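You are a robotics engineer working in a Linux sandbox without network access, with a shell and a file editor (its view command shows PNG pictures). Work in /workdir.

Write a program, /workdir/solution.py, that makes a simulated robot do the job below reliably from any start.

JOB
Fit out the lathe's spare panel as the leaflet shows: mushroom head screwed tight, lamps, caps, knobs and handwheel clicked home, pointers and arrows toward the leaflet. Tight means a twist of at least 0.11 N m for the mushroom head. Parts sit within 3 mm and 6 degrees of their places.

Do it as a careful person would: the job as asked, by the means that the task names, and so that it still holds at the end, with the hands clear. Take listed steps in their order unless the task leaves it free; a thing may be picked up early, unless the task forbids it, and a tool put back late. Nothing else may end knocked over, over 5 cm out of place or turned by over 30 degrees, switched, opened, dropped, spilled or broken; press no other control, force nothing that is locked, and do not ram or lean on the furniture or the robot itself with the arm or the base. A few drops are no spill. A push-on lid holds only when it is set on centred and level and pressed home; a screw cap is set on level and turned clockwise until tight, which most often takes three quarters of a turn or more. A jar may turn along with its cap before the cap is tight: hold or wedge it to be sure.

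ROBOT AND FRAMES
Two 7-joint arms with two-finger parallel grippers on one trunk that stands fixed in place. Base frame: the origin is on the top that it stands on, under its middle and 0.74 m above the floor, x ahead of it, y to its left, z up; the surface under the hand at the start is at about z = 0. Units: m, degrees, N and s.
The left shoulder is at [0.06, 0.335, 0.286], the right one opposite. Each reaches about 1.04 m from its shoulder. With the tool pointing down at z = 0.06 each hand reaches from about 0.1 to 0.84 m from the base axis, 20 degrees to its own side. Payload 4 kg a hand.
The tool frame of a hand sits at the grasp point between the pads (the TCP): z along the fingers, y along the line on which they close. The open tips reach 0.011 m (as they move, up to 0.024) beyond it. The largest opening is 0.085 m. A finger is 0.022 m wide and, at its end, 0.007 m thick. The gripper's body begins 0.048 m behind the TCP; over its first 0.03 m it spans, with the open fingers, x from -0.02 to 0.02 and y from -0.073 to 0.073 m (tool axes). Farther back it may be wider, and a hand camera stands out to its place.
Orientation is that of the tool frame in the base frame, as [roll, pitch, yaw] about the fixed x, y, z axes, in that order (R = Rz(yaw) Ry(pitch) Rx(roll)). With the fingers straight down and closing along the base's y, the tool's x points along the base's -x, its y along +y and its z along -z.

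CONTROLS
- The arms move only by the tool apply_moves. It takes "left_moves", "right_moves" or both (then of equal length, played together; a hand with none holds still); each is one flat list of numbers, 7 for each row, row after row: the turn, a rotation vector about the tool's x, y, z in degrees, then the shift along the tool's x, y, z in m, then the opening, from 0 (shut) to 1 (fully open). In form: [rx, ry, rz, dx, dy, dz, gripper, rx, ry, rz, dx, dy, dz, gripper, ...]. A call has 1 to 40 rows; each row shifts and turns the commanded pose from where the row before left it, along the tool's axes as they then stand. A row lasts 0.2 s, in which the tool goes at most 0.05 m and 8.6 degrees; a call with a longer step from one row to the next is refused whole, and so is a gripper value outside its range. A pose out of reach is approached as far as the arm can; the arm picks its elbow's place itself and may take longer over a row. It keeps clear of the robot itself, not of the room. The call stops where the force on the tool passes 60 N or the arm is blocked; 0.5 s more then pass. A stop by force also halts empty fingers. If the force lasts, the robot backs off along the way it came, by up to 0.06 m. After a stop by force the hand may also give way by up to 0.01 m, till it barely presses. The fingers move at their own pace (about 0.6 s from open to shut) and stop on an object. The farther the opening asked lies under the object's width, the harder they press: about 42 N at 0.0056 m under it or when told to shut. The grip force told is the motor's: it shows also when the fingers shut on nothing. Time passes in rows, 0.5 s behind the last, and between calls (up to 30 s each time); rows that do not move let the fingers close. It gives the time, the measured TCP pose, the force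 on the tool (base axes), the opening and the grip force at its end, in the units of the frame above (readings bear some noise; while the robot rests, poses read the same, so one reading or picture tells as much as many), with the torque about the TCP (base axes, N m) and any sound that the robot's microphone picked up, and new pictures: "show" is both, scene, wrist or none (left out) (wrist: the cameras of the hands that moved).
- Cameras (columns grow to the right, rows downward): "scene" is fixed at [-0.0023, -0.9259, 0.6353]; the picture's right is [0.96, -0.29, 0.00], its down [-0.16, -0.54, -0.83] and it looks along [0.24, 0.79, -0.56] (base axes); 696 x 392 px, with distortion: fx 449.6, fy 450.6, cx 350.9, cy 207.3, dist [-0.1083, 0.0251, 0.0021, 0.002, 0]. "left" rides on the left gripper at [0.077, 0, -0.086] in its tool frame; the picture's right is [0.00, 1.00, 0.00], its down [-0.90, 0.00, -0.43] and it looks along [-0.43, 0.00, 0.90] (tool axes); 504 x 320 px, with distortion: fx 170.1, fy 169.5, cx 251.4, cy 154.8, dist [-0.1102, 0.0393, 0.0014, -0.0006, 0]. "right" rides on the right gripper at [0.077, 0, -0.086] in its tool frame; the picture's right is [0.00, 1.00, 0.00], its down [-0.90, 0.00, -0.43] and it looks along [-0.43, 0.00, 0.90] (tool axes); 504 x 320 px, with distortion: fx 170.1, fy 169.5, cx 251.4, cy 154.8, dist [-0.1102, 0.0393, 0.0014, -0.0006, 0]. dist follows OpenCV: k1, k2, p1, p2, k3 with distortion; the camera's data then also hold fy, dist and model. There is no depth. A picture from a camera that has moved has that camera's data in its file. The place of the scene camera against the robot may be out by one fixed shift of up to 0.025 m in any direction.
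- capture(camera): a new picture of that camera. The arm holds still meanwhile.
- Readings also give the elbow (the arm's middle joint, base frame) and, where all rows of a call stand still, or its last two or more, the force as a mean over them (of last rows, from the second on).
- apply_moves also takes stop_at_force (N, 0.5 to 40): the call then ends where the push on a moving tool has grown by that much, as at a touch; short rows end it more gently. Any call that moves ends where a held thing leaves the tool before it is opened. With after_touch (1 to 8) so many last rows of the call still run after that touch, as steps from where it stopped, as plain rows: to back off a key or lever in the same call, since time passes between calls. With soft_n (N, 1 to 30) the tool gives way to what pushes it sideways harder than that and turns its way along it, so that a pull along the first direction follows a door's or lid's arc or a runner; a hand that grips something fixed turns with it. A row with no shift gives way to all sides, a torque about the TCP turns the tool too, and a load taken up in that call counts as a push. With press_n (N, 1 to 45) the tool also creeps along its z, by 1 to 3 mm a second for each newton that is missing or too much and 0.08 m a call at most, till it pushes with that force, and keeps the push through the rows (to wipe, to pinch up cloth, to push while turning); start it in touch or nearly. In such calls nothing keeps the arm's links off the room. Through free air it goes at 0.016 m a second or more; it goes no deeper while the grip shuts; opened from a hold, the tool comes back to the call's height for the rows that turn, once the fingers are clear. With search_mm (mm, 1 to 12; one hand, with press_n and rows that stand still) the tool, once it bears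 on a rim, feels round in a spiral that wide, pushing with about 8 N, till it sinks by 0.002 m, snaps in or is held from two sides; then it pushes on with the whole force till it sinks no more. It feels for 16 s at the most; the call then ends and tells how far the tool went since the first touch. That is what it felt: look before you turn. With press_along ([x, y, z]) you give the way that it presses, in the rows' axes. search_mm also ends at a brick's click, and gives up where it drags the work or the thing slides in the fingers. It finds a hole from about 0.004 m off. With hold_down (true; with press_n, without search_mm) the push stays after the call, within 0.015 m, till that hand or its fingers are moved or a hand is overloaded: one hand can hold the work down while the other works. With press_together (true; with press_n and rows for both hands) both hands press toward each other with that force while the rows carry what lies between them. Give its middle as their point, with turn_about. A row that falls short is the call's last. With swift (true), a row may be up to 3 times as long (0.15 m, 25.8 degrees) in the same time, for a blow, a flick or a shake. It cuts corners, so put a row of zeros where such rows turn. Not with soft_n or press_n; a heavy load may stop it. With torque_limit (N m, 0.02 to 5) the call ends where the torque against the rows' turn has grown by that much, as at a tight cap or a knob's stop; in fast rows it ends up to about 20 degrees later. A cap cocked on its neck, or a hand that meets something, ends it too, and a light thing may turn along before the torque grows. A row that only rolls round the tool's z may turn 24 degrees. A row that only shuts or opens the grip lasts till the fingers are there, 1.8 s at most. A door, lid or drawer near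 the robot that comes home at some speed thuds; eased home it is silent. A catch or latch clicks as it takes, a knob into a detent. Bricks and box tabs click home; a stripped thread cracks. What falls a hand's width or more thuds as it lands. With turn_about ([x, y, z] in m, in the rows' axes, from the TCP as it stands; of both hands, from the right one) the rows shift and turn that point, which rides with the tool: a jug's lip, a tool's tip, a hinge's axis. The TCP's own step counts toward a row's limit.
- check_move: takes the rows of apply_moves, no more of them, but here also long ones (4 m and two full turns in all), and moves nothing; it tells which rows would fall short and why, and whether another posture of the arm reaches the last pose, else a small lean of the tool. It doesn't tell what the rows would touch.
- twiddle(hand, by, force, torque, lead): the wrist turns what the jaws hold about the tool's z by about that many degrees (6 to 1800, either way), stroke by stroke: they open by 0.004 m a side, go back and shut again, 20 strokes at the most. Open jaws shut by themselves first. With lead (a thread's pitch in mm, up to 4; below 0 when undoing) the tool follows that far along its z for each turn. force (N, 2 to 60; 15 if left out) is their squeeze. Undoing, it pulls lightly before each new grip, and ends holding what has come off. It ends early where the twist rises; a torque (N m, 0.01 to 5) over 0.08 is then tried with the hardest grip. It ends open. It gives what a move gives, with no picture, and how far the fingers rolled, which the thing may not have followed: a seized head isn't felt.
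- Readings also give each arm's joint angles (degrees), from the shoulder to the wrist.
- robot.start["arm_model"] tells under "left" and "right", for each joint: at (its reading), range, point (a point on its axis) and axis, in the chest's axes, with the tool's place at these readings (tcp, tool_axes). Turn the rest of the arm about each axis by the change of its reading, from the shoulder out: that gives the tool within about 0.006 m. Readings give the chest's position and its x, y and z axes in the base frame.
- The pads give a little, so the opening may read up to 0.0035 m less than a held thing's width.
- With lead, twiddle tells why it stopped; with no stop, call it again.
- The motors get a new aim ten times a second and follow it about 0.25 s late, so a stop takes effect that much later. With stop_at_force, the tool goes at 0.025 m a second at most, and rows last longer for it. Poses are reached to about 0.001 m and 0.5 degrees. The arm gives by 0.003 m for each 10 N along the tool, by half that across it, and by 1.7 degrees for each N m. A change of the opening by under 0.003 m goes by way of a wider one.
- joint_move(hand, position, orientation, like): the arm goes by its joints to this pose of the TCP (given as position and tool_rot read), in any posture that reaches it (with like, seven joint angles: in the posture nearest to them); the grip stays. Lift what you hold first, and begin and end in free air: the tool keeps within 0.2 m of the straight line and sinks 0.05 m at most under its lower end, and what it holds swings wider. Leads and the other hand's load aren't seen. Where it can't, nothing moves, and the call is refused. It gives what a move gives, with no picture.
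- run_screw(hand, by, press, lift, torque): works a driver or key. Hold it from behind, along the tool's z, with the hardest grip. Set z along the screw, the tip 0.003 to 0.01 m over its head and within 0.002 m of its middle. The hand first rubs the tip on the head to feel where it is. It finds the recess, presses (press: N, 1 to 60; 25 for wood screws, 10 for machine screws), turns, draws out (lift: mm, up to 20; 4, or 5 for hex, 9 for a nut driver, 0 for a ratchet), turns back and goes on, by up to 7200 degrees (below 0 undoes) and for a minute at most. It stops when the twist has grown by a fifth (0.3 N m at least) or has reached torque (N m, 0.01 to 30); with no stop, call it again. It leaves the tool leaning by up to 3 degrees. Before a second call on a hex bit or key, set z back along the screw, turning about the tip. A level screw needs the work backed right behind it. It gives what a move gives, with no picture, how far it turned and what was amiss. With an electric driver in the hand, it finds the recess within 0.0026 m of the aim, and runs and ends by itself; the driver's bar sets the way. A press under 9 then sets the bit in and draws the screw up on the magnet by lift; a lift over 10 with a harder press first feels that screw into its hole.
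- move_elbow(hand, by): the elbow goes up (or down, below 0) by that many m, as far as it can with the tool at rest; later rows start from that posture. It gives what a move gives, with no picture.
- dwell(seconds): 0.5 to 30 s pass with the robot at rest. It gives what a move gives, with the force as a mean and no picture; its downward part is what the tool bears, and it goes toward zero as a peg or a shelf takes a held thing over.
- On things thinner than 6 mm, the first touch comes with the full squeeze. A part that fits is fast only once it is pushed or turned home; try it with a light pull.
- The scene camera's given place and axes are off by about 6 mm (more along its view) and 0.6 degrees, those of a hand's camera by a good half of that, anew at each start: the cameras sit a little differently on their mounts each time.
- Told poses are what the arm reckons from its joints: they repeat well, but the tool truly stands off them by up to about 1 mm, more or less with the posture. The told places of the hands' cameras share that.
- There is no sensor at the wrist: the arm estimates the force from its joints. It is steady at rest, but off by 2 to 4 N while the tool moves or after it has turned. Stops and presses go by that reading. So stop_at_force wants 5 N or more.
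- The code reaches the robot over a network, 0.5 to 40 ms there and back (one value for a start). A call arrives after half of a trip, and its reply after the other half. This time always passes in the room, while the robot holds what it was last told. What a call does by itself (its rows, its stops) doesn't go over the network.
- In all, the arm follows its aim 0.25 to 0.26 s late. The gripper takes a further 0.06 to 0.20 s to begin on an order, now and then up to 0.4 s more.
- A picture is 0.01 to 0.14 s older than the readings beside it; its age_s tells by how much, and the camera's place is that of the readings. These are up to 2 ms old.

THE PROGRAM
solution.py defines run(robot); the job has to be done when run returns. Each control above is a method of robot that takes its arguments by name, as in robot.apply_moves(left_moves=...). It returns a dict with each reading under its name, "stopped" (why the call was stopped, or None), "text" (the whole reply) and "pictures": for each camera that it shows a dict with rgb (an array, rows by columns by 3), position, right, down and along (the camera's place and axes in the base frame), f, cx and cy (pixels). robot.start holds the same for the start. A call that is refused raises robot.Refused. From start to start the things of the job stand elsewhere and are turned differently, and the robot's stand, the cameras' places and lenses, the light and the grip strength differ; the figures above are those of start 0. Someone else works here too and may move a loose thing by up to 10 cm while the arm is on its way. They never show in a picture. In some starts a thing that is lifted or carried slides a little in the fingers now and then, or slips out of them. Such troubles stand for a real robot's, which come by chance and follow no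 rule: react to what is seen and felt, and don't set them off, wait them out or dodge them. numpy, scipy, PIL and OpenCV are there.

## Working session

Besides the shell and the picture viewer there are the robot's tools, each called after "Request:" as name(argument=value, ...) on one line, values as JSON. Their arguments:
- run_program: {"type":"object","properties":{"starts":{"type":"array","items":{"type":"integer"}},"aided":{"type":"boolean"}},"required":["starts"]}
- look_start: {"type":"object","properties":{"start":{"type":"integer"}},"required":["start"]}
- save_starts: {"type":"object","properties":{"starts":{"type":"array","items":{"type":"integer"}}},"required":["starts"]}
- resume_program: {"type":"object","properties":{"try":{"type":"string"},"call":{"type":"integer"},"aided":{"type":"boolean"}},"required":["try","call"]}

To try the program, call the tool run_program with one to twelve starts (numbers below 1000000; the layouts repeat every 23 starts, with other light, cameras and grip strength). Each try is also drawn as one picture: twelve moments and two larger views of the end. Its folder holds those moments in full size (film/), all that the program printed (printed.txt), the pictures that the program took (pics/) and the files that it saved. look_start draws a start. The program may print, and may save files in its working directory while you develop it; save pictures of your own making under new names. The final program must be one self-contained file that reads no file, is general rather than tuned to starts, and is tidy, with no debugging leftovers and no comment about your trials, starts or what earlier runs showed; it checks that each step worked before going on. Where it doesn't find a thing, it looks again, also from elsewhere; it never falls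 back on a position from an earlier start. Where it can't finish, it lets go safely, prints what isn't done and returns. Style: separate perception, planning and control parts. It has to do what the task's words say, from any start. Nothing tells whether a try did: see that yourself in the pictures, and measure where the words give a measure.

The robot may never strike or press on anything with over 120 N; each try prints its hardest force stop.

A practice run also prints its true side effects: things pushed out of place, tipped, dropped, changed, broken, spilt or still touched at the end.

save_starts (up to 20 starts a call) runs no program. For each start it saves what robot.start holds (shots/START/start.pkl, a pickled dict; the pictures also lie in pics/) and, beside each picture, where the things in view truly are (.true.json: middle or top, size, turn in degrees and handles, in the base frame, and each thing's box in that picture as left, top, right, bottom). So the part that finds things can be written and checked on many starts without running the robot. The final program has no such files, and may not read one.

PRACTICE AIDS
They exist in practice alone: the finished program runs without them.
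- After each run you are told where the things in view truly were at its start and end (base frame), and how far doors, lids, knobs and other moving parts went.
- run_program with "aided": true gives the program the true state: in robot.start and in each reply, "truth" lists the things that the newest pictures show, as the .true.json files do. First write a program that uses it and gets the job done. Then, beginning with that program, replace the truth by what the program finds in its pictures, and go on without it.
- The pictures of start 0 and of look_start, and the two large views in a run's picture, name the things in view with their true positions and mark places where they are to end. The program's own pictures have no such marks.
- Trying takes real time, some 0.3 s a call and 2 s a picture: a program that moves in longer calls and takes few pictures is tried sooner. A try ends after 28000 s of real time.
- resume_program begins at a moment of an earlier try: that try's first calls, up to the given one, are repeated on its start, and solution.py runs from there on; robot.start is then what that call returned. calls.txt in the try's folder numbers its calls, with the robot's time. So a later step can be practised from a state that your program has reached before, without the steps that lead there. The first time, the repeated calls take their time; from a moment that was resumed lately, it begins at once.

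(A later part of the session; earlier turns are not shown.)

```bash
cd /workdir && cat src/p3x_chart.py src/p3y_parts.py src/p3z_bench.py
```

```text
LIKELY, SURE = 1.25, 1.55


def blur(image, sigma):
    return cv2.GaussianBlur(np.float32(image), (0, 0), sigma)


def grow(mask, pixels):
    kernel = cv2.getStructuringElement(cv2.MORPH_ELLIPSE, (2 * pixels + 1,) * 2)
    return cv2.dilate(np.uint8(mask), kernel) > 0


class Chart(View):
    """A view redrawn as if its camera looked straight down, with the colours of what lies on the bench."""

    FOCAL, HALF = 190.0, 260
    TONES = {"red": (0.1, 0.4), "green": (0.1, 0.2), "blue": (0.17, 0.32), "yellow": (0.1, 0.4)}

    def __init__(self, view, bench, screens):
        span = np.arange(-self.HALF, self.HALF + 1) / self.FOCAL
        rays = np.stack(np.broadcast_arrays(span[None, :], -span[:, None], -1.0), -1)
        source = view.project(view.eye + rays)
        picture = {"rgb": sample(view.rgb, source, cv2.INTER_CUBIC).clip(0, 255), "f": self.FOCAL,
                   "cx": self.HALF + 0.5, "cy": self.HALF + 0.5}
        super().__init__(picture, frame(view.eye) @ DOWN, 0.0, Mount(np.eye(4)))
        self.in_sight = ((sample(view.open_sky, source) > 0) & (view.depth(view.eye + rays) > 0.3)
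                         & (np.hypot(rays[..., 0], rays[..., 1]) < span[-3]))
        self.screens = screens
        self.clear = (self.in_sight & self.silhouette([bench.area])
                      & ~grow(self.silhouette([solid.corners for solid in screens]), 3))
        self.colours = self.tell_colours() if np.count_nonzero(self.clear) > 500 else {}
        self.layers = {name: np.float32(np.dstack([colour * self.clear, self.clear])) for name, colour in self.colours.items()}

    def sees(self, points):
        seen = sample(np.uint8(self.in_sight), self.project(points), cv2.INTER_NEAREST) > 0
        return seen & ~screened(points, self.eye, self.screens, 1.5 * MM)

    def silhouette(self, hulls):
        """The pixels that some convex bodies, given by their corners, take up."""
        mask = np.zeros(self.rgb.shape[:2], np.uint8)
        ceiling = self.eye[2] - 0.03
        for corners in hulls:
            below, above = corners[corners[:, 2] <= ceiling], corners[corners[:, 2] > ceiling][:, None]
            cut = below + (above - below) * ((ceiling - below[:, 2:]) / (above[..., 2:] - below[:, 2:]))
            if len(below):
                pixels = self.project(np.vstack([below, cut.reshape(-1, 3)]))
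                cv2.fillConvexPoly(mask, cv2.convexHull(np.int32(np.round(pixels * 16))), 1, shift=4)
        return mask > 0

    def outline_of(self, parts):
        return self.silhouette([carry(part.pose, solid) for part in parts for solid in part.kind.shape.solids])

    def point(self, pixel, height):
        """The point at a height that shows at a pixel."""
        return carry(self.pose, np.r_[(pixel - self.centre) / self.focal, 1] * (self.eye[2] - height))

    def tell_colours(self):
        """For each colour of part, how much each pixel looks like it; the bench serves as the white card."""
        relative = blur(self.rgb, 0.8) / np.median(self.rgb[self.clear], axis=0)
        logs, tones = np.log(relative + 0.03), hues(relative)
        colours = {name: ramp(tones[name], *span) for name, span in self.TONES.items()}
        plain = ramp(np.max(list(tones.values()), axis=0), 0.35, 0.2)
        colours["grey"], colours["white"] = self.greys(plain, blur(logs[..., 2] - logs[..., 0], 0.8), logs.mean(2))
        return {name: np.float32(colour) for name, colour in colours.items()}

    def greys(self, plain, cold, light):
        """Grey and white parts are colder in hue than the bench, which their shadows are not."""
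        bare = self.clear & (np.abs(cold) < 0.04) & (plain > 0.5)
        cold, light = (image - blur(image * bare, 12) / (blur(bare, 12) + 0.01) for image in (cold, light))
        levels = np.uint8(np.clip(128.5 + 100 * light * self.clear, 0, 255))
        spot = light - (cv2.medianBlur(levels, 25) - np.float32(128)) / 100
        grey = plain * np.max([ramp(cold, 0.035, 0.095), ramp(light, -0.7, -1.2), ramp(light, 0.25, 0.4)], axis=0)
        pale = ramp(cold, 0.008, 0.045) + ramp(spot, 0.04, 0.2) + 0.5 * ramp(spot, -0.06, -0.2)
        larger_parts = grow(~grow((cold < 0.13) & (plain > 0.5) & (light > -1), 4), 8)
        return grey, np.minimum(pale, 1) * ~larger_parts

    def seeds(self, kind, taken):
        """Pixels outside `taken` at which a patch of the kind's colour and size stands out."""
        radius = self.FOCAL * min(kind.radius, 0.03) / (self.eye[2] - kind.height / 2)
        free = np.float32(self.clear & ~taken)
        layers = cv2.pyrDown(np.dstack([self.colours[kind.colour] * free, free]))
        inner, outer = (blur(layers, k * radius / 2) for k in (0.55, 1.5))
        contrast = inner[..., 0] / (inner[..., 1] + 0.1) - outer[..., 0] / (outer[..., 1] + 0.1)
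        return 2 * peaks_of(contrast * (inner[..., 1] > 0.35), int(radius / 2) + 3, 0.1)[:8, ::-1]

    def shifted(self, kind, pose, pixels):
        centre = kind.centre(pose)
        return frame(self.point(self.project(centre) + pixels, centre[2]) - centre) @ pose

    def patch(self, kind, pose, offsets=np.zeros((1, 2))):
        """For each offset: how much more of the kind's colour lies inside its outline than around it, and the share in sight."""
        hulls = [self.project(carry(pose, solid)) for solid in kind.shape.solids]
        low, high = np.vstack(hulls).min(0) - 6, np.vstack(hulls).max(0) + 6
        spots = grid(*np.linspace(low, high, 22).T)[..., :2].reshape(-1, 2)
        outside = np.min([(spots @ sides[:, :2].T + sides[:, 2]).max(1) for sides in (ConvexHull(h).equations for h in hulls)], axis=0)
        inner, outer = (sample(self.layers[kind.colour], spots[chosen] + offsets[:, None]).sum(1)
                        for chosen in (outside < 0, (outside > 2) & (outside < 6)))
        return inner[:, 0] / (inner[:, 1] + 1) - outer[:, 0] / (outer[:, 1] + 1), inner[:, 1] / (np.sum(outside < 0) + 1)

    def settle(self, kind, pose):
        """The pose shifted onto the nearest patch of the kind's colour, with a score for the match."""
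        steps = np.linspace(-1, 1, 9) * (3 + 0.5 * self.FOCAL * kind.radius / self.eye[2])
        offsets = grid(steps, steps)[..., :2].reshape(-1, 2)
        contrast, seen = self.patch(kind, pose, offsets)
        scores = contrast * (0.8 * ramp(seen, 0, 0.6) + 0.2 * seen)
        return scores.max(), self.shifted(kind, pose, offsets[np.argmax(scores)])

    def scan(self, kind, pose):
        """The pose shifted to where its edges meet most contrast, with that contrast."""
        edges = Edges(self, kind.shape, pose)
        offsets = grid(np.arange(-4.0, 5), np.arange(-4.0, 5))[..., :2].reshape(-1, 1, 2)
        across, down = (sample(slope, edges.pixels + offsets) for slope in self.slopes)
        inward = -(across * edges.normals[:, :1] + down * edges.normals[:, 1:])
        scores = credit(edge_strength(inward, edges.tints)) @ edges.lengths / (edges.lengths.sum() + 10)
        scores += self.patch(kind, pose, offsets[:, 0])[0] / 2
        pose = self.shifted(kind, pose, offsets[np.argmax(scores), 0])
        return scores.max() + 0.4 * self.print_score(kind, pose), pose

    def print_score(self, kind, pose):
        """How well the print that faces the camera matches; middling where there is none to be seen."""
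        for face in kind.shape.prints:
            points = carry(pose, face.points)
            seen = self.sees(points)
            if face.faces(pose, self.eye) and seen.mean() > 0.6:
                shades = np.log(sample(self.rgb, self.project(points[seen])) + 10) @ face.tint
                (spread, shared), (_, own) = np.cov(shades, face.pattern[seen])
                return shared / np.sqrt((spread + 0.03 ** 2) * own)
        return 0.35

    def guesses(self, kind, seed, rest):
        """The poses in which a part of the kind, turned to rest on one of its sides, may lie at a seed."""
        settled = []
        for yaw in range(0, 360 if kind.directed or 1 < lean(rest) < 179 else 1, 12):
            pose = kind.rested(turn("z", yaw) @ rest)
            centre = kind.centre(pose)
            settled.append(self.settle(kind, frame(self.point(seed, centre[2]) - centre) @ pose))
        least = max(max(score for score, _ in settled) - 0.12, 0.2 if kind is LAMP else 0.45)
        scores, poses = zip(*(self.scan(kind, pose) if score > least else (0.0, None) for score, pose in settled))
        return [poses[index] for (index,) in peaks_of(np.array(scores), 3, 0.85 * max(scores))[:3]]

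    def lacks(self, part):
        """Whether the chart shows that a part no longer lies where it was seen."""
        (contrast,), (seen,) = self.patch(part.kind, part.pose)
        near = np.linalg.norm(part.centre - self.eye) < (0.25 if part.kind is LAMP else 0.35)
        return not part.level and near and seen > 0.6 and contrast < (0.15 if part.kind is LAMP else 0.4)


def flute_wave(view, kind, pose):
    """The ripple of shade along the near side of a part's foot, as a complex amplitude; zero if it is not plain."""
    x, y, _ = carry(inverse(pose), view.eye)
    sweep = np.radians(np.arange(-52, 53))
    angles, window = np.arctan2(y, x) + sweep, np.hanning(len(sweep))
    radii = kind.radius + np.arange(-1.5, 2.1, 0.5) * MM
    rim = np.multiply.outer(radii, at_height(np.c_[np.cos(angles), np.sin(angles)], 0))
    shades = np.log(sample(view.rgb, view.project(carry(pose, rim))).mean(2) + 10).mean(0)
    shades -= np.polyval(np.polyfit(sweep, shades, 4), sweep)
    shades /= np.sqrt(np.average(shades ** 2, weights=window)) + 1e-6
    wave = np.average(shades * np.exp(1j * kind.flutes * angles), weights=window)
    return wave if abs(wave) > 0.32 else 0


def matched_to_flutes(views, kind, pose):
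    """An upright part's pose, turned by up to half a pitch to match its grooves if it has any."""
    if not kind.flutes or lean(pose) > 10:
        return pose
    return pose @ turn("z", np.angle(sum(flute_wave(view, kind, pose) for view in views), deg=True) / kind.flutes)


def rate(charts, kind, guess):
    """The part whose pose fits the edges near a guess, with a certainty from its colour, edges and print."""
    middle = frame(kind.centre(guess))
    tipped = 1 < lean(guess) < 179

    def place(values):
        swung = middle @ nudge(np.r_[values[:2], 0, 0, 0, values[2]]) @ inverse(middle) @ guess @ turn("z", values[3])
        return kind.rested(swung)

    spreads = [2 * MM, 2 * MM, 0.15 if kind.directed or tipped else 1e-6, 10 if tipped and kind.directed and not kind.square else 1e-6]
    pose, share, _ = fit_pose(charts, kind.shape, place, spreads, (2 + 60 * kind.radius, 2, 1.5))
    contrasts, seen = np.hstack([chart.patch(kind, pose) for chart in charts])
    marks = [chart.print_score(kind, pose) for chart in charts]
    contrast, mark = np.average([contrasts, marks], axis=1, weights=seen + 0.01)
    evidence = max(contrast + share + 0.7 * mark, 1.9 * min(contrast, 0.8) + 0.1 * share if kind is LAMP and not tipped else 0)
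    far = min(np.linalg.norm(kind.centre(pose) - chart.eye) for chart in charts)
    doubt = 0.3 * (1 - seen.max()) + 0.4 * ramp(far, 0.28, 0.36) + 0.12 * (lean(guess) > 1)
    return Part(kind, matched_to_flutes(charts, kind, pose), evidence * ramp(seen.max(), 0.0, 0.75) - doubt, far)


def charts_of(views, bench, screens):
    return [chart for chart in (Chart(view, bench, screens) for view in views) if chart.colours]


def find_parts(view, bench, screens, sought=None):
    """The parts that a view shows anew or from nearer than before, and the known parts that it shows to be gone.

    A part of the kind that is sought may also have fallen over.
    """
    chart = Chart(view, bench, screens)
    if not chart.colours:
        return [], []
    gone = [part for part in bench.loose if chart.lacks(part)]
    settled = [part for part in bench.loose if part not in gone
               and part.seen_from < np.linalg.norm(part.centre - view.eye) + 0.02 and part.certainty > SURE]
    found, chosen = [], []
    for kinds, fallen in ((KINDS, False), ([sought] if sought else [], True)):
        taken = grow(chart.outline_of(settled + [part for part in found if part.certainty > SURE + 0.2]), 3)
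        found += [rate([chart], kind, guess) for kind in kinds for seed in chart.seeds(kind, taken)
                  for rest in (kind.tumbles if fallen else [np.eye(4)]) for guess in chart.guesses(kind, seed, rest)]
    taken = chart.outline_of(settled)
    for part in sorted(found, key=lambda part: (part.kind is LAMP) - part.certainty):
        outline = chart.outline_of([part])
        if part.certainty > LIKELY and grow(taken, 2)[outline].mean() < 0.4:
            chosen.append(part)
            taken |= outline
    return chosen, gone


def identify(views, suspect, bench, screens):
    """The part, in whatever pose, that best explains what the views show in a suspect's place; None if none does."""
    charts = charts_of(views, bench, screens)
    options = [(kind, np.eye(4)) for kind in KINDS if kind.colour == suspect.kind.colour]
    options += [(suspect.kind, rest) for rest in suspect.kind.tumbles]
    found = [rate(charts, kind, guess) for chart in charts for kind, rest in options
             for guess in chart.guesses(kind, chart.project(suspect.centre), rest)]
    return max((part for part in found if part.certainty > LIKELY), key=lambda part: part.certainty, default=None)


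def fit_held(view, kind, held, squared, lifted):
    """A part's pose in the tool frame, starting from `held`; None if the view does not bear that out.

    Once lifted, the part may have slid down or swung. It keeps its turn about its own axis, which this
    view tells only roughly unless the part has grooves.
    """
    pivot = frame(kind.centre(held))
    downward = unit(-view.tool[2, :3] * [1, 0, 1])

    def place(values):
        moved = pivot @ nudge(np.r_[np.r_[values[:2], 0] + values[2] * downward, 0, values[3], 0]) @ inverse(pivot)
        return view.tool @ moved @ held @ frame(rotation=spin(UP * values[4]))

    spreads = [0.15 * MM, 0.1 * MM, 0.5 * MM, 0.004] if lifted else [0.3 * MM, 0.1 * MM, 1e-6, 1e-6]
    pose, share, _ = fit_pose([view], kind.shape, place, spreads + [0.04 if kind.directed and not squared else 1e-6],
                              (6, 4, 3, 2, 1.5) if lifted else (3, 2, 1.5))
    twist = heading(inverse(view.tool @ held) @ pose)
    if share < 0.3 or abs(twist) > 12:
        return None
    return inverse(view.tool) @ matched_to_flutes([view], kind, pose @ turn("z", -twist))


def seat_is_empty(view, seat, panel):
    """Whether a view plainly shows that a seat's part is not in its place."""
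    _, share, length = fit_pose([view], seat.kind.shape, lambda values: slide(seat.pose(panel), values),
                                [0.7 * MM, 0.7 * MM, 0.5 * MM, 0.03 if seat.kind.directed else 1e-6], (3, 2, 1.5))
    return length > 40 and share < 0.28


def fit_panel(view, panel, hidden):
    """The panel's pose in a view, starting from a pose that is nearly right."""
    pose, share, length = fit_pose([view], PANEL, lambda values: slide(panel, values), [MM, MM, 0.05 * MM, 0.0005],
                                   (3, 2, 1.5), hidden)
    return pose if share > 0.45 and share * length > 60 else panel


@dataclass(eq=False)
class Part:
    kind: Kind
    pose: np.ndarray
    certainty: float = 1.0
    seen_from: float = 1.0   # the distance of the camera that gave the pose
    traced: bool = False     # whether it was found by its outline alone, which leaves its lean a little open

    @property
    def centre(self):
        return self.kind.centre(self.pose)

    @property
    def level(self):
        """The height of what it lies on: the bench or the panel."""
        return PANEL_TOP if self.centre[2] > PANEL_TOP else 0.0

    @property
    def solid(self):
        if self.kind.square:
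            return block(self.pose, self.kind.shape.corners.min(0), self.kind.shape.corners.max(0))
        return drum(self.pose, self.kind.radius, self.kind.height)

    def resembles(self, other):
        return self.kind is other.kind and distance(self.pose, other.pose) < 5 * MM and angle_between(self.pose, other.pose) < 12

    def clashes(self, other):
        return min(self.solid.gaps(other.centre), other.solid.gaps(self.centre)) < 3 * MM


class Bench:
    """What is known of the things on the bench."""

    TOP = block(np.eye(4), (-2, -2, -1), (2, 2, 0))
    TRUNK = [drum(np.eye(4), 0.05, 0.085), block(np.eye(4), (-0.1, -0.03, 0.08), (0.068, 0.03, 0.108)),
             capsule((-0.01, 0, 0.1), (-0.21, 0, 0.9), 0.03)]

    def __init__(self):
        self.panel = self.leaflet = None
        self.loose, self.fitted = [], {}

    @property
    def panel_box(self):
        return block(self.panel, np.multiply(PANEL_SIZE, (-0.5, -0.5, -1)) * MM, np.multiply(PANEL_SIZE, (0.5, 0.5, 0)) * MM)

    @property
    def area(self):
        """The corners of the stretch of bench round the panel where parts may lie."""
        return carry(self.panel, at_height(rectangle(1.16, 0.7), -PANEL_TOP))

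    def furniture(self):
        """The large things: the robot's trunk, the panel with its lugs, the wall behind it and the leaflet."""
        solids = list(self.TRUNK)
        if self.panel is not None:
            solids += [self.panel_box, block(self.panel, (-0.172, -0.012, -PANEL_TOP), (0.172, 0.012, 0.005 - PANEL_TOP)),
                       block(self.panel, (-2, 0.445, -PANEL_TOP), (2, 1, 2))]
        if self.leaflet is not None:
            width, height = np.multiply(LEAFLET_SHEET, MM)
            solids += [block(self.leaflet @ LEAFLET_FACE, (-width / 2, 0, -0.004), (width / 2, height, 0), pad=0.006),
                       block(self.leaflet, (-width / 2, -0.02, 0), (width / 2, 0.1, 0.12), pad=0.006)]
        elif self.panel is not None:
            solids += [block(self.panel @ shift(y=0.11, z=-PANEL_TOP) @ turn("x", 60), (-0.3, 0, -0.2), (0.3, 0.31, 0))]
        return solids

    def posts(self, apart_from=None):
        places = {seat.place: seat for seat in reversed(SEATS) if seat.place != apart_from}
        return [drum(seat.pose(self.panel, 0), 0.006 if seat.kind.square else 0.01, seat.entry * MM)
                for seat in places.values()] if self.panel is not None else []

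    def fixtures(self):
        return [part.solid for part in self.fitted.values()] + self.posts()

    def things(self, part=None, seat=None):
        """The small things, less the given part and less the post of the given seat."""
        parts = [other for other in self.loose + list(self.fitted.values()) if other is not part]
        return [other.solid for other in parts] + self.posts(seat and seat.place)

    def spots(self, spacing=0.02):
        """Points all over the bench and the panel where parts may lie."""
        xs, ys = (np.arange(-round(extent / spacing), round(extent / spacing) + 1) * spacing for extent in (0.56, 0.32))
        points = carry(self.panel, grid(xs, ys, -PANEL_TOP))
        points[self.panel_box.gaps(points + 0.008 * UP) < 0] += UP * PANEL_TOP
        return points[gaps(points + 0.008 * UP, self.furniture()) > 0.005]

    def hides_panel(self, points, eye):
        return screened(points, eye, [part.solid for part in self.fitted.values()])

    def lying_about(self, kind):
        """The loose parts of a kind, the surest first."""
        return sorted((part for part in self.loose if part.kind is kind), key=lambda part: -part.certainty)

    def update(self, found, gone):
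        """Takes in parts that were found, in place of what was thought to lie there, and forgets those that are gone."""
        kept = [part for part in self.loose if part not in gone]
        for new in found:
            kept = [part for part in kept if not new.clashes(part)]
        self.loose = kept + found
```

```bash
cd /workdir && cat src/p6_job.py
```

```text
# ======================================================================================
# The job
# ======================================================================================

class Scout:
    """Moves the cameras about to find the panel, the leaflet and the parts."""

    def __init__(self, bench, planner, rig):
        self.bench, self.planner, self.rig = bench, planner, rig
        self.views = {}
        self.mislaid = {}          # for each kind that was moved or lost: where it was last seen
        self.dismissed = []        # what the present search has looked at in vain
        self.recent = []           # the views of the present search

    def look(self, hand, sought=None):
        return self.study(hand.look(), sought)

    def study(self, view, sought=None):
        self.bench.update(*find_parts(view, self.bench, self.planner.screens(), sought))
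        return view

    def look_from(self, side, pose, sought=None):
        hand = self.ready(side)
        hand.fingers = MAX_OPENING
        self.rig.reach(hand, pose)
        self.recent.append(self.look(hand, sought))
        return self.recent[-1]

    def find_furniture(self, pictures):
        hands = self.rig.hands.values()
        self.views = {hand.side: View(pictures[hand.side], hand.tool, hand.opening, hand.mount) for hand in hands}
        views = list(self.views.values())
        for hand in hands:
            hand.lift(max(HIGH + 0.02 - hand.aim[2, 3], 0.0))
        lookouts = [(0.36, 0.26, 0), (0.52, 0.24, 0), (0.4, 0.24, -80), (0.36, 0.17, 50), (0.34, 0.28, -140)]
        for (x, y, yaw), hand in itertools.product(lookouts, sorted(hands, key=lambda hand: abs(hand.aim[1, 3]))):
            sign = 1 if hand.side == "left" else -1
            with suppress(Setback):
                self.rig.reach(hand, shift(x, sign * y, HIGH + 0.02) @ turn("z", sign * yaw) @ DOWN)
                views.append(hand.look())
            if self.bench.panel is None:
                self.bench.panel = find_panel(views[-3:])
            if self.bench.panel is not None:
                self.bench.leaflet = find_leaflet(views, self.bench.panel)
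            if self.bench.leaflet is not None:
                break
        if self.bench.panel is None:
            raise Setback("the panel is nowhere to be seen")

    def calibrate(self, hand):
        """Measures where the hand's camera sits, and with it where the panel is for this hand."""
        hand.fingers = MAX_OPENING
        views = []
        for pose in self.planner.calibration_poses(hand.side):
            with suppress(Setback):
                self.rig.reach(hand, pose)
                views.append(hand.look())
        mount = calibrate(views, self.bench.panel, self.bench.hides_panel) if len(views) > 1 else None
        if mount is None:
            afresh = find_panel(views)
            if afresh is not None and not self.bench.fitted:
                self.bench.panel = afresh
            raise Setback(f"the {hand.side} camera does not make out the panel")
        hand.mount, self.bench.panel = mount, mount.panel
        for view in views:
            self.study(view.moved(view.tool, mount))

    def ready(self, side):
        """A hand with the bench to itself and its camera measured."""
        hand = self.rig.use(side)
        if hand.mount.panel is None:
            self.calibrate(hand)
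        return hand

    @cached_property
    def outlooks(self):
        """Spots where parts may lie, and viewpoints, each with its chance of showing a part at each spot."""
        points, screens = self.bench.spots() + 0.008 * UP, self.planner.screens()
        views = [(side, self.views[side].moved(pose)) for side, pose in self.planner.viewpoints()]
        return points, [(side, view.tool, 0.9 * view.covers(points, screens)
                         * ramp(np.linalg.norm(points - view.eye, axis=1), 0.38, 0.28)) for side, view in views]

    def survey(self, centre, spread, sought=None):
        """Looks over the bench from around `centre` outward; yields after each look."""
        points, outlooks = self.outlooks
        outlooks = list(outlooks)
        offsets = (points - centre) @ self.bench.panel[:3, :2] / spread
        weights = 0.004 + np.exp(-0.5 * np.sum(offsets ** 2, 1))

        def worth(outlook):
            side, pose, chances = outlook
            return weights @ chances / (1 + 0.5 * distance(self.rig.hands[side].aim, pose) + 0.4 * (side != self.rig.busy))

        for _ in range(min(len(outlooks), 40 if sought else 24)):
            outlooks.sort(key=worth)
            side, pose, chances = outlooks.pop()
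            with suppress(Setback):
                self.look_from(side, pose, sought)
                weights *= 1 - chances
            yield True

    def take_stock(self):
        def missing(kind):
            return sum(seat.kind is kind for seat in SEATS) > sum(part.certainty > SURE for part in self.bench.lying_about(kind))

        looks = self.survey(self.bench.panel[:3, 3], (0.35, 0.2))
        while any(map(missing, KINDS)) and next(looks, False):
            pass

    def close_looks(self, part, side, grasp=DOWN):
        """Yields up to four close views of a part, each from another side."""
        eyes = []
        for _ in range(4):
            lookout = self.planner.lookout(part, self.views[side], side, grasp, eyes)
            if lookout is None:
                return
            eyes.append((lookout[1] @ CAMERA_IN_TOOL)[:3, 3])
            with suppress(Setback):
                yield self.look_from(*lookout)

    def examine(self, suspect, seat, shunned):
        """Looks closely at what seems to be a part, from several sides if in doubt; gives what it is, or None."""
        plan = self.planner.plan(suspect, seat, self.rig.busy, shunned)
        side, grasp = (plan.side, suspect.pose @ plan.grasp) if plan else (self.rig.busy, DOWN)
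        trusted = suspect.certainty > SURE and suspect.kind not in self.mislaid
        forgiving = not suspect.kind.directed or (plan and plan.grip.hold.squares)
        views, part = [], None
        suspect.seen_from = np.inf
        for view in self.close_looks(suspect, side, grasp):
            views.append(view)
            there = [other for other in self.bench.loose if other.clashes(suspect)]
            if len(views) == 1 and not there:
                self.study(view, suspect.kind)
                return None
            if trusted and forgiving and there and there[0] is not suspect and there[0].resembles(suspect):
                return there[0]
            if len(views) > 1:
                part = identify(views, suspect, self.bench, self.planner.screens())
            if part and part.certainty > SURE and (trusted or len(views) > 2):
                break
        if len(views) < 2 and suspect.certainty > SURE:
            return suspect
        self.bench.update([part] if part else [], [suspect])
        if part is None or part.kind is not suspect.kind:
            self.dismissed.append(suspect)
        return part

    def comb(self, kind, spots):
        """Seeks a part by its outline, spot by spot, till close looks bear one out."""
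        solids = self.planner.screens() + [part.solid for part in self.bench.loose
                                           if part.kind is not kind and part.certainty > SURE]
        for suspect in filter(None, (trace(self.recent, kind, spot, solids) for spot in spots)):
            views = list(self.close_looks(suspect, self.rig.busy))
            part = trace(views, kind, np.r_[suspect.centre[:2], suspect.level], solids) if len(views) > 2 else suspect
            if part:
                self.bench.update([part], [])
                return

    def search(self, kind):
        """Looks for a part ever farther from where it was last seen, by colour and then by outline; yields after each step."""
        centre = self.mislaid.get(kind, self.bench.panel[:3, 3])
        looks = self.survey(centre, 0.08 if kind in self.mislaid else 0.3, kind)
        spots = sorted(self.bench.spots(0.058), key=lambda spot: np.linalg.norm((spot - centre)[:2]) - 2 * spot[2])
        yield from itertools.islice(looks, 5)
        for pose in self.planner.calibration_poses(self.rig.busy):
            with suppress(Setback):
                yield self.look_from(self.rig.busy, pose, kind)
        for count in (30, 120):
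            self.comb(kind, spots[:count])
            yield True
            yield from looks

    def find(self, seat, shunned):
        """A loose part for a seat that a close look has borne out; None if none is to be found."""
        kind, steps, self.dismissed, self.recent = seat.kind, None, [], []
        for _ in range(75):
            suspects = [part for part in self.bench.lying_about(kind)
                        if part.traced or sum(map(part.clashes, self.dismissed)) <= (part.certainty > SURE)]
            if suspects:
                part = suspects[0] if suspects[0].traced else self.examine(suspects[0], seat, shunned)
                if part and part.kind is kind:
                    return part
                if suspects[0].certainty > SURE:
                    self.mislaid[kind], steps = suspects[0].centre, None
            else:
                steps = steps or self.search(kind)
                if not next(steps, False):
                    break
        return None


class Carry:
    """One hand's handling of one part, from the grasp to the release."""

    def __init__(self, bench, rig, plan):
        self.bench, self.rig, self.plan = bench, rig, plan
        self.hand, self.kind, self.seat = rig.hands[plan.side], plan.part.kind, plan.seat
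        self.held = inverse(plan.grasp)
        self.panel = self.hand.mount.panel
        self.aloft = False

    @property
    def pose(self):
        return self.hand.tool @ self.held

    @property
    def proud(self):
        """How many millimetres the part stands above its place."""
        return (self.pose[2, 3] - self.seat.pose(self.panel)[2, 3]) / MM

    @property
    def gripped(self):
        return abs(self.hand.opening - self.plan.grip.width) < 3.5 * MM

    def check_grip(self):
        if not self.gripped:
            raise Setback(f"the fingers do not have the {self.kind.name}")

    def come_near(self):
        self.hand.set_fingers(self.plan.grip.opening)
        self.rig.reach(self.hand, raised(self.plan.part.pose @ self.plan.grasp, HOVER))

    def take(self):
        hand, plan = self.hand, self.plan
        goal = plan.part.pose @ plan.grasp
        hand.move(raised(goal, 0.035))
        if not hand.feel_toward(goal, 0.004, slack=2.5 * MM):
            raise Setback(f"the fingers met something beside the {self.kind.name}")
        hand.set_fingers(0)
        self.check_grip()
        self.held = inverse(hand.tool) @ plan.part.pose
        self.held[1, 3] = inverse(plan.grasp)[1, 3]
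        if plan.grip.hold.squares or lean(plan.part.pose) > 10:
            self.held[:3, :3] = plan.grasp[:3, :3].T
        if not self.see() and self.seat and self.kind.directed:
            raise Setback(f"the {self.kind.name} no longer lies as it was seen")
        self.aloft = True
        hand.lift(HOVER)

    def see(self):
        """Measures in one picture where the panel is and how the part sits in the fingers; gives whether the part showed."""
        def hidden(points, eye):
            back = inverse(self.pose)
            return self.bench.hides_panel(points, eye) | self.kind.shape.hides(carry(back, points), carry(back, eye), margin=MM)

        view = self.hand.look()
        held = fit_held(view, self.kind, self.held, self.plan.grip.hold.squares, self.aloft)
        if held is not None:
            self.held = held
        self.panel = fit_panel(view, self.panel, hidden)
        return held is not None

    def tool_for(self, target):
        return target @ inverse(self.held)

    def over_seat(self, height):
        twist = heading(self.plan.target) - heading(self.panel) if not self.kind.directed else 0.0
        return self.tool_for(self.seat.pose(self.panel, height) @ turn("z", twist))

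    def bring(self, goal):
        self.rig.go(self.hand, goal, carry(self.held, self.kind.shape.corners))

    def line_up(self):
        for _ in range(4):
            self.hand.move(self.over_seat(self.seat.entry + 7))
            self.check_grip()
            self.see()
            goal = self.over_seat(self.seat.entry + 7)
            if distance(self.hand.tool, goal) < 1.2 * MM and angle_between(self.hand.tool, goal) < 1.5:
                break
        self.hand.move(self.over_seat(self.seat.entry + 3))

    def lower(self, expected):
        """Lets the part down on its post; gives whether it then stands no more than `expected` proud."""
        self.line_up()
        self.hand.feel_toward(self.over_seat(self.seat.home - 3), 0.002)
        if self.gripped and self.proud > expected:
            self.hand.press(12, search_mm=4)
        return self.gripped and self.proud <= expected

    def lay(self):
        return self.lower(2.0)

    def click(self):
        self.hand.heard = ""
        if self.lower(3.0):
            for force in (14, 22):
                self.hand.press(force)
                if "snap" in self.hand.heard:
                    break
        return "snap" in self.hand.heard and self.proud < 6

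    def screw(self):
        if not self.lower(THREAD_LENGTH + 2.0):
            return False
        self.hand.press(6)
        return True

    def install(self):
        self.bring(raised(self.over_seat(self.seat.home), HOVER))
        for _ in range(3):
            if getattr(self, self.seat.fixing)():
                self.aloft = False
                return
            self.check_grip()
            self.hand.lift(self.over_seat(self.seat.entry + 7)[2, 3] - self.hand.aim[2, 3])
        raise Setback(f"the {self.seat.label} does not go home")

    def set_down(self, target):
        self.bring(raised(self.tool_for(target), HOVER))
        self.see()
        self.hand.move(raised(self.tool_for(target), 0.012))
        self.hand.feel_toward(raised(self.tool_for(target), -0.001), 0.0015, slack=4 * MM)
        self.hand.play([self.hand.tool] * 2)
        self.aloft = False

    def put_back(self):
        """Sets the part down on the bench as it lay; where no spot can be reached, on whatever is below."""
        part = self.plan.part
        spots = [self.kind.rested(frame(spot[:3, 3], part.pose[:3, :3]))
                 for spot in self.rig.planner.free_spots(self.plan.side, part)]
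        for spot in spots if part.level else [part.pose] + spots:
            if self.aloft and self.hand.holding:
                with reported():
                    self.set_down(spot)
        if self.aloft and self.hand.holding:
            self.hand.feel_toward(self.tool_for(self.kind.rested(self.pose)), 0.004)

    def let_go(self):
        self.hand.set_fingers(max(self.plan.grip.opening, self.hand.opening))
        self.hand.lift(HOVER)


class Job:
    """Fits the parts in the leaflet's order and keeps count of what is done."""

    ATTEMPTS = 8
    TIME_LIMIT = 5000          # seconds after which nothing new is begun

    def __init__(self, robot):
        self.readings = dict(robot.start)
        self.bench = Bench()
        self.planner = Planner(self.bench, self.readings)
        self.rig = Rig(robot, self.readings, self.planner)
        self.scout = Scout(self.bench, self.planner, self.rig)
        self.done = []
        self.perched = {}          # for a seat: a part that may sit loose on its post
        self.screwed = 0.0         # the degrees by which the mushroom head has been turned on its thread

    def carry_out(self, plan):
        """Takes a part and seats it or sets it down; whatever happens, the hand ends empty."""
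        hand, seat, kind = self.scout.ready(plan.side), plan.seat, plan.part.kind
        handling = Carry(self.bench, self.rig, plan)
        handling.come_near()
        self.bench.update([], [plan.part])
        with reported():
            handling.take()
            if seat:
                handling.install()
                self.bench.fitted[seat] = Part(kind, seat.pose(self.bench.panel))
            else:
                handling.set_down(plan.target)
        if handling.aloft:
            handling.put_back()
        left_at = handling.pose
        with reported():
            handling.let_go()
        view = hand.look()
        if seat in self.bench.fitted and seat.fixing != "screw" and seat_is_empty(view, seat, handling.panel):
            del self.bench.fitted[seat]
        if seat in self.bench.fitted:
            self.scout.study(view)
            return
        self.scout.mislaid[kind], known = left_at[:3, 3], self.bench.lying_about(kind)
        self.scout.study(view, kind)
        turned_up = any(part.certainty > SURE and not any(map(part.clashes, known)) for part in self.bench.lying_about(kind))
        if seat and handling.aloft and not turned_up and np.linalg.norm((left_at - plan.target)[:2, 3]) < 0.012:
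            self.perched[seat] = Part(kind, raised(plan.target, 0 if seat.fixing == "lay" else 2 * MM))

    def place(self, seat, shunned):
        """Has one go at bringing a part to its seat, or nearer to it; gives False if there is no such part."""
        part = self.perched.pop(seat, None) or self.scout.find(seat, shunned)
        if part is None:
            return False
        plan = self.planner.plan(part, seat, self.rig.busy, shunned)
        if plan is None:
            self.scout.mislaid[seat.kind] = part.centre
            raise Setback(f"no hand can get at the {part.kind.name}")
        shunned.append((plan.side, part.pose @ plan.grasp))
        self.carry_out(plan)
        return True

    def tighten(self, seat):
        """Screws a part that stands on its thread down till the twist rises."""
        plan = self.planner.turning_plan(self.bench.fitted[seat], seat, self.rig.busy)
        if plan is None:
            raise Setback(f"no hand has room to turn the {seat.label}")
        hand = self.scout.ready(plan.side)
        hand.fingers = plan.grip.opening
        self.rig.reach(hand, raised(plan.target @ plan.grasp, HOVER))
        panel = fit_panel(hand.look(), hand.mount.panel, self.bench.hides_panel)
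        thread, tight = 360 * THREAD_LENGTH / THREAD_PITCH, False
        for _ in range(16):
            height = seat.home + THREAD_LENGTH * ramp(self.screwed, thread, 0)
            hand.glide(next(self.planner.ways(plan.side, hand.aim, seat.pose(panel, height) @ plan.grasp)))
            rolled, tight = hand.screw(120, 2 * TIGHT)
            self.screwed += rolled
            if tight and rolled < 20:
                break
        hand.lift(HOVER)
        self.scout.look(hand)
        if not tight:
            self.perched[seat], self.screwed = self.bench.fitted.pop(seat), 0.0
            raise Setback(f"the {seat.label} does not take its thread")
        if self.screwed < thread / 2:
            raise Setback(f"the {seat.label} sticks before it is home")

    def fill(self, seat):
        """Gives whether the seat ends with its part made fast."""
        shunned = []
        for _ in range(self.ATTEMPTS):
            if self.readings["time"] > self.TIME_LIMIT:
                break
            with reported():
                if seat not in self.bench.fitted and not self.place(seat, shunned):
                    print(f"No {seat.kind.name} is to be found.")
                    return False
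                if seat in self.bench.fitted:
                    if seat.fixing == "screw":
                        self.tighten(seat)
                    return True
        return False

    def do(self):
        with reported():
            self.scout.find_furniture(self.readings["pictures"])
            self.scout.take_stock()
            for seat in SEATS * 2:
                if seat not in self.done and seat.covers in [None, *self.done] and self.fill(seat):
                    self.done.append(seat)
        for hand in self.rig.hands.values():
            with reported():
                self.rig.park(hand)
        undone = [seat.label for seat in SEATS if seat not in self.done]
        print("Not done: " + ", ".join(undone) if undone else "The panel is fitted out.")


def run(robot):
    Job(robot).do()
```

```bash
cd /workdir && cat src/p4b_plan.py
```

```text
FALLEN = 35                  # the lean in degrees up to which a part is taken as if it stood upright


@dataclass(frozen=True, eq=False)
class Grip:
    """A way of holding a part, with the hand leaning about its closing line; lengths are in millimetres."""
    hold: Hold
    tilt: float
    tips: tuple              # the middle of the finger tips
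    play: float              # the gap between each open finger and the part
    effort: float
    rest: float = 0.0        # the lean with which a fallen part is set down
    sense: int = 1           # the sense of that lean about the part's y axis
    basis: np.ndarray = field(default_factory=frame)    # the frame on the part in which tilt and tips are given

    @property
    def width(self):
        return self.hold.width * MM

    @property
    def opening(self):
        return self.width + 2 * self.play * MM

    @cached_property
    def bearing_length(self):
        """How much of the part's height the pads bear on."""
        band = np.outer(np.arange(self.hold.bottom + 0.05, self.hold.top, 0.1), UP)
        across, _, ahead = carry(inverse(frame(self.tips) @ DOWN @ turn("y", self.tilt)), band).T
        return 0.1 * np.count_nonzero((np.abs(across) < PAD_HALF_WIDTH) & (ahead < 0))

    @cached_property
    def cost(self):
        return self.hold.cost + self.effort + (7 - self.play) / 3 + 4 * ramp(self.bearing_length, 5.5, 3)

    def tool(self, direction):
        """The tool's pose in the part's frame."""
        tips = self.basis @ frame(np.multiply(self.tips, MM))
        return turn("z", direction) @ tips @ DOWN @ turn("y", self.tilt) @ shift(z=-tip_reach(self.width))

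    def directions(self, part):
        """The turns about a part's axis in which it can be taken, with the closing line about level."""
        if not FALLEN < round(lean(part.pose)) < 170:
            return [angle for angle in self.hold.headings if abs((part.pose @ turn("z", angle))[2, 1]) < 0.25]
        direction = np.degrees(np.arctan2(part.pose[2, 1], part.pose[2, 0])) + 180 * (self.sense > 0)
        return [direction] if np.abs(wrap(direction - np.array(self.hold.headings))).min() < 8 else []


def upright_grips(hold):
    for tilt, aside, play in itertools.product((0, 10, -10, 20, -20, 30, -30, 42, -42), (0, 4, -4, 7, -7), (7, 3)):
        tips = (aside, 0, hold.bottom + PAD_HALF_WIDTH * abs(np.sin(np.radians(tilt))))
        yield Grip(hold, tilt, tips, play, abs(tilt) / 6 + (aside / 4) ** 2)


def righting_grips(hold, kind, fallen):
    """Grips to stand a part up from a lean of `fallen` degrees, or to turn it as far as its side."""
    rests = {0: 0.0} | ({90: 6.0} if fallen > 125 else {}) | ({30: 3.0} if kind.squat and fallen > 60 else {})
    for (rest, effort), skew, sense in itertools.product(rests.items(), (0, 8, -8, 16, -16, 30, -30), (1, -1)):
        tilt, steepest = sense * ((fallen + rest) / 2 + skew), (fallen - rest) / 2 + abs(skew)
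        across, _, ahead = (DOWN @ turn("y", tilt))[:3, :3].T
        tips = UP * (hold.bottom + hold.top) / 2 + 8 * ahead
        for angle in (fallen, rest) * 4:
            up = turn("y", sense * angle)[2, :3]
            floor = np.min(kind.shape.corners @ up) / MM
            tips += up * max(floor + 2 + PAD_HALF_WIDTH * abs(across @ up) - tips @ up, 0)
        for play in (7, 3) if steepest < 63 else ():
            yield Grip(hold, tilt, tuple(tips), play, effort + abs(skew) / 8, rest, sense)


def shifting_grips(hold, kind, fallen):
    """Grips to move a fallen part as it lies: across its axis or, if it is on its side, by its ends."""
    resting = kind.rested(turn("y", fallen))
    for heading_on_bench in range(0, 360, 90 if abs(fallen - 90) < 5 else 180):
        width, level = (kind.height / MM,) * 2 if heading_on_bench % 180 else (hold.width, hold.bottom + hold.top)
        x, y, z = carry(resting, UP * level / 2 * MM)
        basis = inverse(resting) @ shift(x, y) @ turn("z", heading_on_bench)
        for grip in upright_grips(replace(hold, width=width, bottom=max(2, z / MM - 8), top=z / MM + 2)):
            yield replace(grip, effort=grip.effort + 10 + heading_on_bench % 180 / 20, rest=fallen, basis=basis)


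@lru_cache(maxsize=None)
def grips(kind, fallen=0):
    """The usable grips on a part that leans by `fallen` degrees, the best first."""
    if fallen > FALLEN:
        every = [*righting_grips(kind.holds[-1], kind, fallen), *shifting_grips(kind.holds[-1], kind, fallen)]
    else:
        every = [grip for hold in kind.holds for grip in upright_grips(hold)]
    return sorted((grip for grip in every if grip.bearing_length >= 3), key=lambda grip: grip.cost)


@dataclass
class Plan:
    """One carry of a part, to its seat or, with no seat, to a handier spot on the bench."""
    side: str
    part: Part
    grip: Grip
    grasp: np.ndarray        # the tool's pose in the part's frame
    target: np.ndarray
    seat: Seat = None


HOVER = 0.055
HIGH = 0.34


def opposite(side):
    return HANDS[1 - HANDS.index(side)]


class Planner:
    """Chooses grips, viewpoints and ways through the air that keep clear of everything known."""

    def __init__(self, bench, readings):
        chest = frame(readings["chest position"], np.transpose(readings["chest axes"]))
        self.arms = {side: Arm(readings["arm_model"][side], chest) for side in HANDS}
        self.bench, self.readings = bench, readings

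    def joints(self, side):
        return np.radians(self.readings[f"{side}_joint angles"])

    def parking(self, side):
        """Where an idle hand waits: as far out to its own side as the wall allows."""
        arm = self.arms[side]
        poses = [arm.pose(0.42, np.sign(arm.base[1]) * bearing, HIGH, 0) for bearing in (60, 45, 30, 15, 0, -15)]
        return next((pose for pose in poses if hand_room(pose, MAX_OPENING, self.bench.furniture()) > 0.019), poses[-1])

    def surroundings(self, side, other_parked=False):
        """All that an arm must keep clear of, apart from the small things."""
        other = opposite(side)
        joints = self.joints(other)
        if other_parked and distance(self.arms[other].chain(joints)[2], self.parking(other)) > 0.03:
            joints = self.arms[other].upright(self.parking(other))
        return [Bench.TOP] + self.bench.furniture() + self.arms[side].column() + self.arms[other].solids(joints)

    def screens(self):
        """The fixed things that block a camera's sight."""
        return self.bench.furniture() + self.bench.fixtures() + [solid for arm in self.arms.values() for solid in arm.column()]

    def admits(self, side, tool, solids, opening=MAX_OPENING, margin=0.01):
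        arm = self.arms[side]
        if arm.strain(tool) == np.inf or hand_room(tool, opening, solids) < margin:
            return False
        joints = arm.upright(tool)
        return joints is not None and clearance(*arm.links(joints), solids) > 0.01

    def ways(self, side, start, goal):
        """Ways that go up, across and down: straight, round the arm's base, or drawn in toward it."""
        arm = self.arms[side]
        first, last = arm.stance(start), arm.stance(goal)
        wound = arm.sense * np.degrees(self.joints(side)[6])
        first[3] = wound + wrap(first[3] - wound)
        lower, upper = sorted((first[2], last[2]))
        levels = (0.11, 0.135, 0.16, 0.23, HIGH)
        for height in ([upper] + [level for level in levels if level > upper + 0.005]
                       + [level for level in reversed(levels) if lower < level < upper - 0.005]):
            ends = arm.at_level(first, height), arm.at_level(last, height)
            leave, arrive = (arm.pose(*end) for end in ends)
            for drawn_in in (0.0, None, 0.08, 0.16):
                poses = []
                for share in np.linspace(0, 1, 161):
                    stance = ends[0] + share * (ends[1] - ends[0])
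                    stance[0] -= (drawn_in or 0.0) * min(1, 5 * share, 5 - 5 * share)
                    poses.append(arm.pose(*stance))
                    if drawn_in is None:
                        poses[-1][:3, 3] = leave[:3, 3] + share * (arrive[:3, 3] - leave[:3, 3])
                across = [leave]
                for pose, following in zip(poses[1:], poses[2:]):
                    if distance(across[-1], following) > 0.035 or angle_between(across[-1], following) > 8:
                        across.append(pose)
                yield straight(start, leave, 0.03) + across + [arrive] * 2 + straight(arrive, goal, 0.025)

    def way_out(self, side, pose, solids, clear):
        """A clear straight way from a pose to one nearby where the hand has room to turn and rise."""
        def cost(tool):
            centres = carry(tool, np.outer((-0.1, -0.15, -0.2), UP))
            room = clearance(np.vstack([centres, centres + 0.1 * UP]), np.full(6, 0.11), solids)
            return distance(tool, pose) - 5 * room + self.arms[side].strain(tool) / 50

        options = [shift(*aside, rise) @ pose for far in (0.03, 0.06, 0.1, 0.15) for aside in circle(far, sides=12)
                   for rise in (0, 0.04)]
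        _, end = cheapest([pose] + options, cost, lambda tool: 0 if all(map(clear, straight(pose, tool, 0.015))) else np.inf)
        return [pose] + straight(pose, pose if end is None else end, 0.015)

    def routes(self, side, start, goal, opening, load=None):
        """Those ways on which the arm stays within its limits and touches nothing, the roomiest first."""
        arm, large = self.arms[side], self.surroundings(side)
        solids = large + self.bench.things()
        rooms = [(end, hand_room(end, opening, solids, load)) for end in (start, goal)]
        link_room = clearance(*arm.links(self.joints(side)), large) - MM

        def clear(pose):
            needed = min(margin, *(room - MM + 0.1 * max(distance(pose, end) - 0.06, 0) for end, room in rooms))
            return hand_room(pose, opening, solids, load) >= needed

        def passable(way):
            joints = self.joints(side)
            for pose in way:
                joints = arm.solve(pose, joints)
                if joints is None or not clear(pose) or clearance(*arm.links(joints), large) < min(margin - 0.004, link_room):
                    return False
            return True

        for margin in (0.012, 0.003):
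            yield from filter(passable, self.ways(side, start, goal))
            out, back = (self.way_out(side, end, large, clear) for end in (start, goal))
            yield from filter(passable, (out + way + back[::-1] for way in self.ways(side, out[-1], back[-1])))

    def straightening(self, side, tool, opening):
        """Postures that lead clear of everything to the one with the elbow straight up; none if there is no such way."""
        arm, joints = self.arms[side], self.joints(side)
        goal, solids = arm.upright(tool), self.surroundings(side) + self.bench.things()
        if goal is None:
            return []
        for posture in np.linspace(joints, goal, 24):
            if min(hand_room(arm.chain(posture)[2], opening, solids), clearance(*arm.links(posture), solids)) < 0.015:
                return []
        return list(np.linspace(joints, goal, int(np.abs(goal - joints).max() / np.radians(45)) + 2)[1:])

    def tightness(self, side, tool, grip, solids):
        """A cost for how little room a hand has as it comes down to a pose and works its fingers there."""
        if min(hand_room(tool, opening, solids) for opening in (grip.opening, grip.width)) < 0:
            return np.inf
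        room = min(hand_room(raised(tool, lift), grip.opening, solids) for lift in (0.004, 0.015, 0.035))
        if room < 0 or not all(self.admits(side, raised(tool, lift), solids, grip.opening, 0) for lift in (0, HOVER)):
            return np.inf
        return 5 * ramp(room, 0.005, 0) ** 2

    def carry_plan(self, side, part, target, seat, shunned, bound):
        """The cheapest plan for one hand to bring a part to the target, and its cost."""
        arm, large = self.arms[side], self.surroundings(side, other_parked=True)
        here, there = large + self.bench.things(part), large + self.bench.things(part, seat)
        tried = [tool for name, tool in shunned if name == side]
        best = None

        def direction(grip, angles, ends, limit):
            """The best angle for all ends; at each, the tool's pose is a pose, that turn, and another pose."""
            def least(angle):
                tools = [first @ turn("z", angle) @ second for first, second, _ in ends]
                repeats = sum(distance(tool, old) < 0.015 and angle_between(tool, old) < 35 for tool in tools for old in tried)
                return sum(map(arm.strain, tools)) + 4 * repeats + 0.5 * len(tried)

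            def extra(angle):
                return sum(self.tightness(side, first @ turn("z", angle) @ second, grip, solids) for first, second, solids in ends)

            return cheapest(angles, least, extra, limit)

        for grip in itertools.takewhile(lambda grip: grip.cost < bound, grips(part.kind, round(lean(part.pose)))):
            resting = part.kind.rested(turn("y", grip.sense * grip.rest))
            sequel = [other for other in grips(part.kind, grip.rest) if grip.rest > 40 and other.sense == grip.sense][:1]
            start = [(part.pose, grip.tool(0), here)]
            finish = [(target, resting @ each.tool(0), there) for each in [grip] + sequel]
            if seat and part.kind.directed:
                cost, taking = direction(grip, grip.directions(part), start + finish, bound - grip.cost)
                leaving = taking
            else:
                cost, taking = direction(grip, grip.directions(part), start, bound - grip.cost)
                more, leaving = direction(grip, range(0, 360, 10), finish, bound - grip.cost - cost)
                cost += more
            if grip.cost + cost < bound:
                bound = grip.cost + cost
                best = Plan(side, part, grip, grip.tool(taking), target @ turn("z", leaving) @ resting @ turn("z", -taking), seat)
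        return bound, best

    def free_spots(self, side, part):
        """Three poses on open bench, well apart, within easy reach of this arm and, where possible, of the other."""
        points = self.bench.spots()
        x, y, z = carry(inverse(self.bench.panel), points).T
        points = points[(np.abs(x) < 0.42) & (np.abs(y) < 0.2) & (z < -PANEL_TOP / 2)]
        score = (6 * ramp(gaps(points, self.screens() + self.bench.things(part)) - part.kind.radius, 0, 0.08)
                 + 3 * ramp(gaps(points + 0.1 * UP, self.screens()), 0.08, 0.2) - np.linalg.norm(points - part.centre, axis=1))
        for name, arm in self.arms.items():
            score += (8 if name == side else 1) * ramp(np.abs(np.linalg.norm(points - arm.base, axis=1) - 0.48), 0.26, 0.14)
        for _ in range(3):
            best = points[np.argmax(score)]
            score -= 20 * (np.linalg.norm(points - best, axis=1) < 0.1)
            yield frame(best * [1, 1, 0])

    def plan(self, part, seat, busy_side, shunned):
        """The best plan to seat a part, else one to set it down where it is easier to take, else None."""
        sides = sorted(HANDS, key=lambda side: side != busy_side)
        options = [(side, seat.pose(self.bench.panel), seat, 0) for side in sides if lean(part.pose) < 1 and not part.traced]
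        options += [(side, spot, None, 8 + 2 * rank) for side in sides for rank, spot in enumerate(self.free_spots(side, part))]
        best, bound = None, 45.0
        for side, target, goal_seat, surcharge in options:
            surcharge += side != busy_side
            cost, plan = self.carry_plan(side, part, target, goal_seat, shunned, bound - surcharge)
            if plan:
                best, bound = plan, cost + surcharge
        return best

    def lookout(self, part, view, busy_side, grasp, eyes):
        """A hand and a pose for a clear, close look at a part: near to the grasp, but from another side than the eyes."""
        screens = self.screens() + [other.solid for other in self.bench.loose if not other.clashes(part)]
        solids = {side: self.surroundings(side, other_parked=True) + self.bench.things() for side in HANDS}
        floor, top = part.level, 2 * part.centre[2] - part.level
        ring = at_height(circle(part.kind.radius + 0.006, *part.centre[:2], sides=8), floor + 2 * MM)

        def least(option):
            side, tool = option
            eye = carry(tool, CAMERA_IN_TOOL[:3, 3])
            likeness = sum(ramp(unit((eye - part.centre)[:2]) @ unit((other - part.centre)[:2]), 0, 1) for other in eyes)
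            return (self.arms[side].strain(tool) + 3 * (side != busy_side) + 30 * np.linalg.norm(eye - part.centre)
                    + (180 - lean(tool)) / 10
                    + angle_between(tool, grasp) / 90 + 6 * likeness - 12 * abs(part.pose[:2, 2] @ unit(eye - part.centre)[:2]))

        def extra(option):
            side, tool = option
            moved = view.moved(tool)
            backdrop = ring + (ring - moved.eye) * [1, 1, 0] * (top - floor) / (moved.eye[2] - top)
            hidden = 1 - moved.covers(np.vstack([ring, backdrop]), screens).mean()
            return 12 * hidden if hidden < 0.7 and self.admits(side, tool, solids[side], margin=0.014) else np.inf

        poses = [frame(part.centre * [1, 1, 0]) @ turn("z", bearing) @ shift(away, 0, floor + height) @ turn("z", swing)
                 @ shift(-CAMERA_IN_TOOL[0, 3]) @ DOWN
                 for bearing in range(0, 360, 20) for swing in (0, 70, -70, 130, -130)
                 for away, height in ((0.07, 0.075), (0.085, 0.11), (0.125, 0.075), (0.15, 0.11), (0.16, 0.16))]
        options = [(side, tool) for side, arm in self.arms.items() for pose in poses
                   for tool in (pose, arm.leaning_out(pose, CAMERA_IN_TOOL[:3, 3], 28))]
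        return cheapest(options, least, extra)[1]

    def turning_plan(self, part, seat, busy_side):
        """An upright, centred grip on a seated part, with room to turn the hand either way; else None."""
        grip = grips(part.kind)[0]
        for side in sorted(HANDS, key=lambda side: side != busy_side):
            arm, solids = self.arms[side], self.surroundings(side, other_parked=True) + self.bench.things(part, seat)
            outward = arm.stance(part.pose @ DOWN)[3]
            for angle in np.array([50, 20, 80, -10]) - outward:
                tool = part.pose @ grip.tool(angle)
                room = min(hand_room(tool @ turn("z", roll), grip.width + 0.02, solids) for roll in range(-150, 151, 30))
                if arm.strain(tool) < 2.5 and room > MM and self.admits(side, tool, solids, grip.opening, MM):
                    return Plan(side, part, grip, grip.tool(angle), part.pose, seat)
        return None

    def calibration_poses(self, side):
        """Poses over the panel that differ widely in the turn of the hand."""
        arm, solids = self.arms[side], self.surroundings(side, other_parked=True) + self.bench.things()
        spots = carry(self.bench.panel, grid(np.arange(-0.2, 0.21, 0.02), np.arange(-0.1, 0.05, 0.02))).reshape(-1, 3)
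        costs = (np.linalg.norm(spots - carry(self.bench.panel, (-0.02, -0.02, 0)), axis=1)
                 + ramp(np.abs(np.linalg.norm(spots - arm.base, axis=1) - 0.48), 0.17, 0.5))
        radius, bearing = arm.stance(frame(spots[np.argmin(costs)]) @ DOWN)[:2]
        sense = np.sign(arm.sense * self.joints(side)[6]) or 1
        poses = [arm.pose(radius, bearing, 0.135, sense * twist) for twist in (110, 40, -40, -110)]
        return [pose for pose in poses if self.admits(side, pose, solids)]

    def viewpoints(self):
        """Poses of either hand from which to look over the bench."""
        chosen = []
        for side, arm in self.arms.items():
            solids = self.surroundings(side, other_parked=True)
            for radius, bearing, twist in itertools.product((0.29, 0.42, 0.55, 0.66), range(-100, 101, 20), (-90, 0, 90)):
                pose = arm.pose(radius, bearing, 0.15, twist)
                x, y, _ = carry(inverse(self.bench.panel), pose[:3, 3])
                if abs(x) < 0.55 and -0.3 < y < 0.25 and self.admits(side, pose, solids, margin=0.015):
                    chosen.append((side, pose))
        return chosen
```

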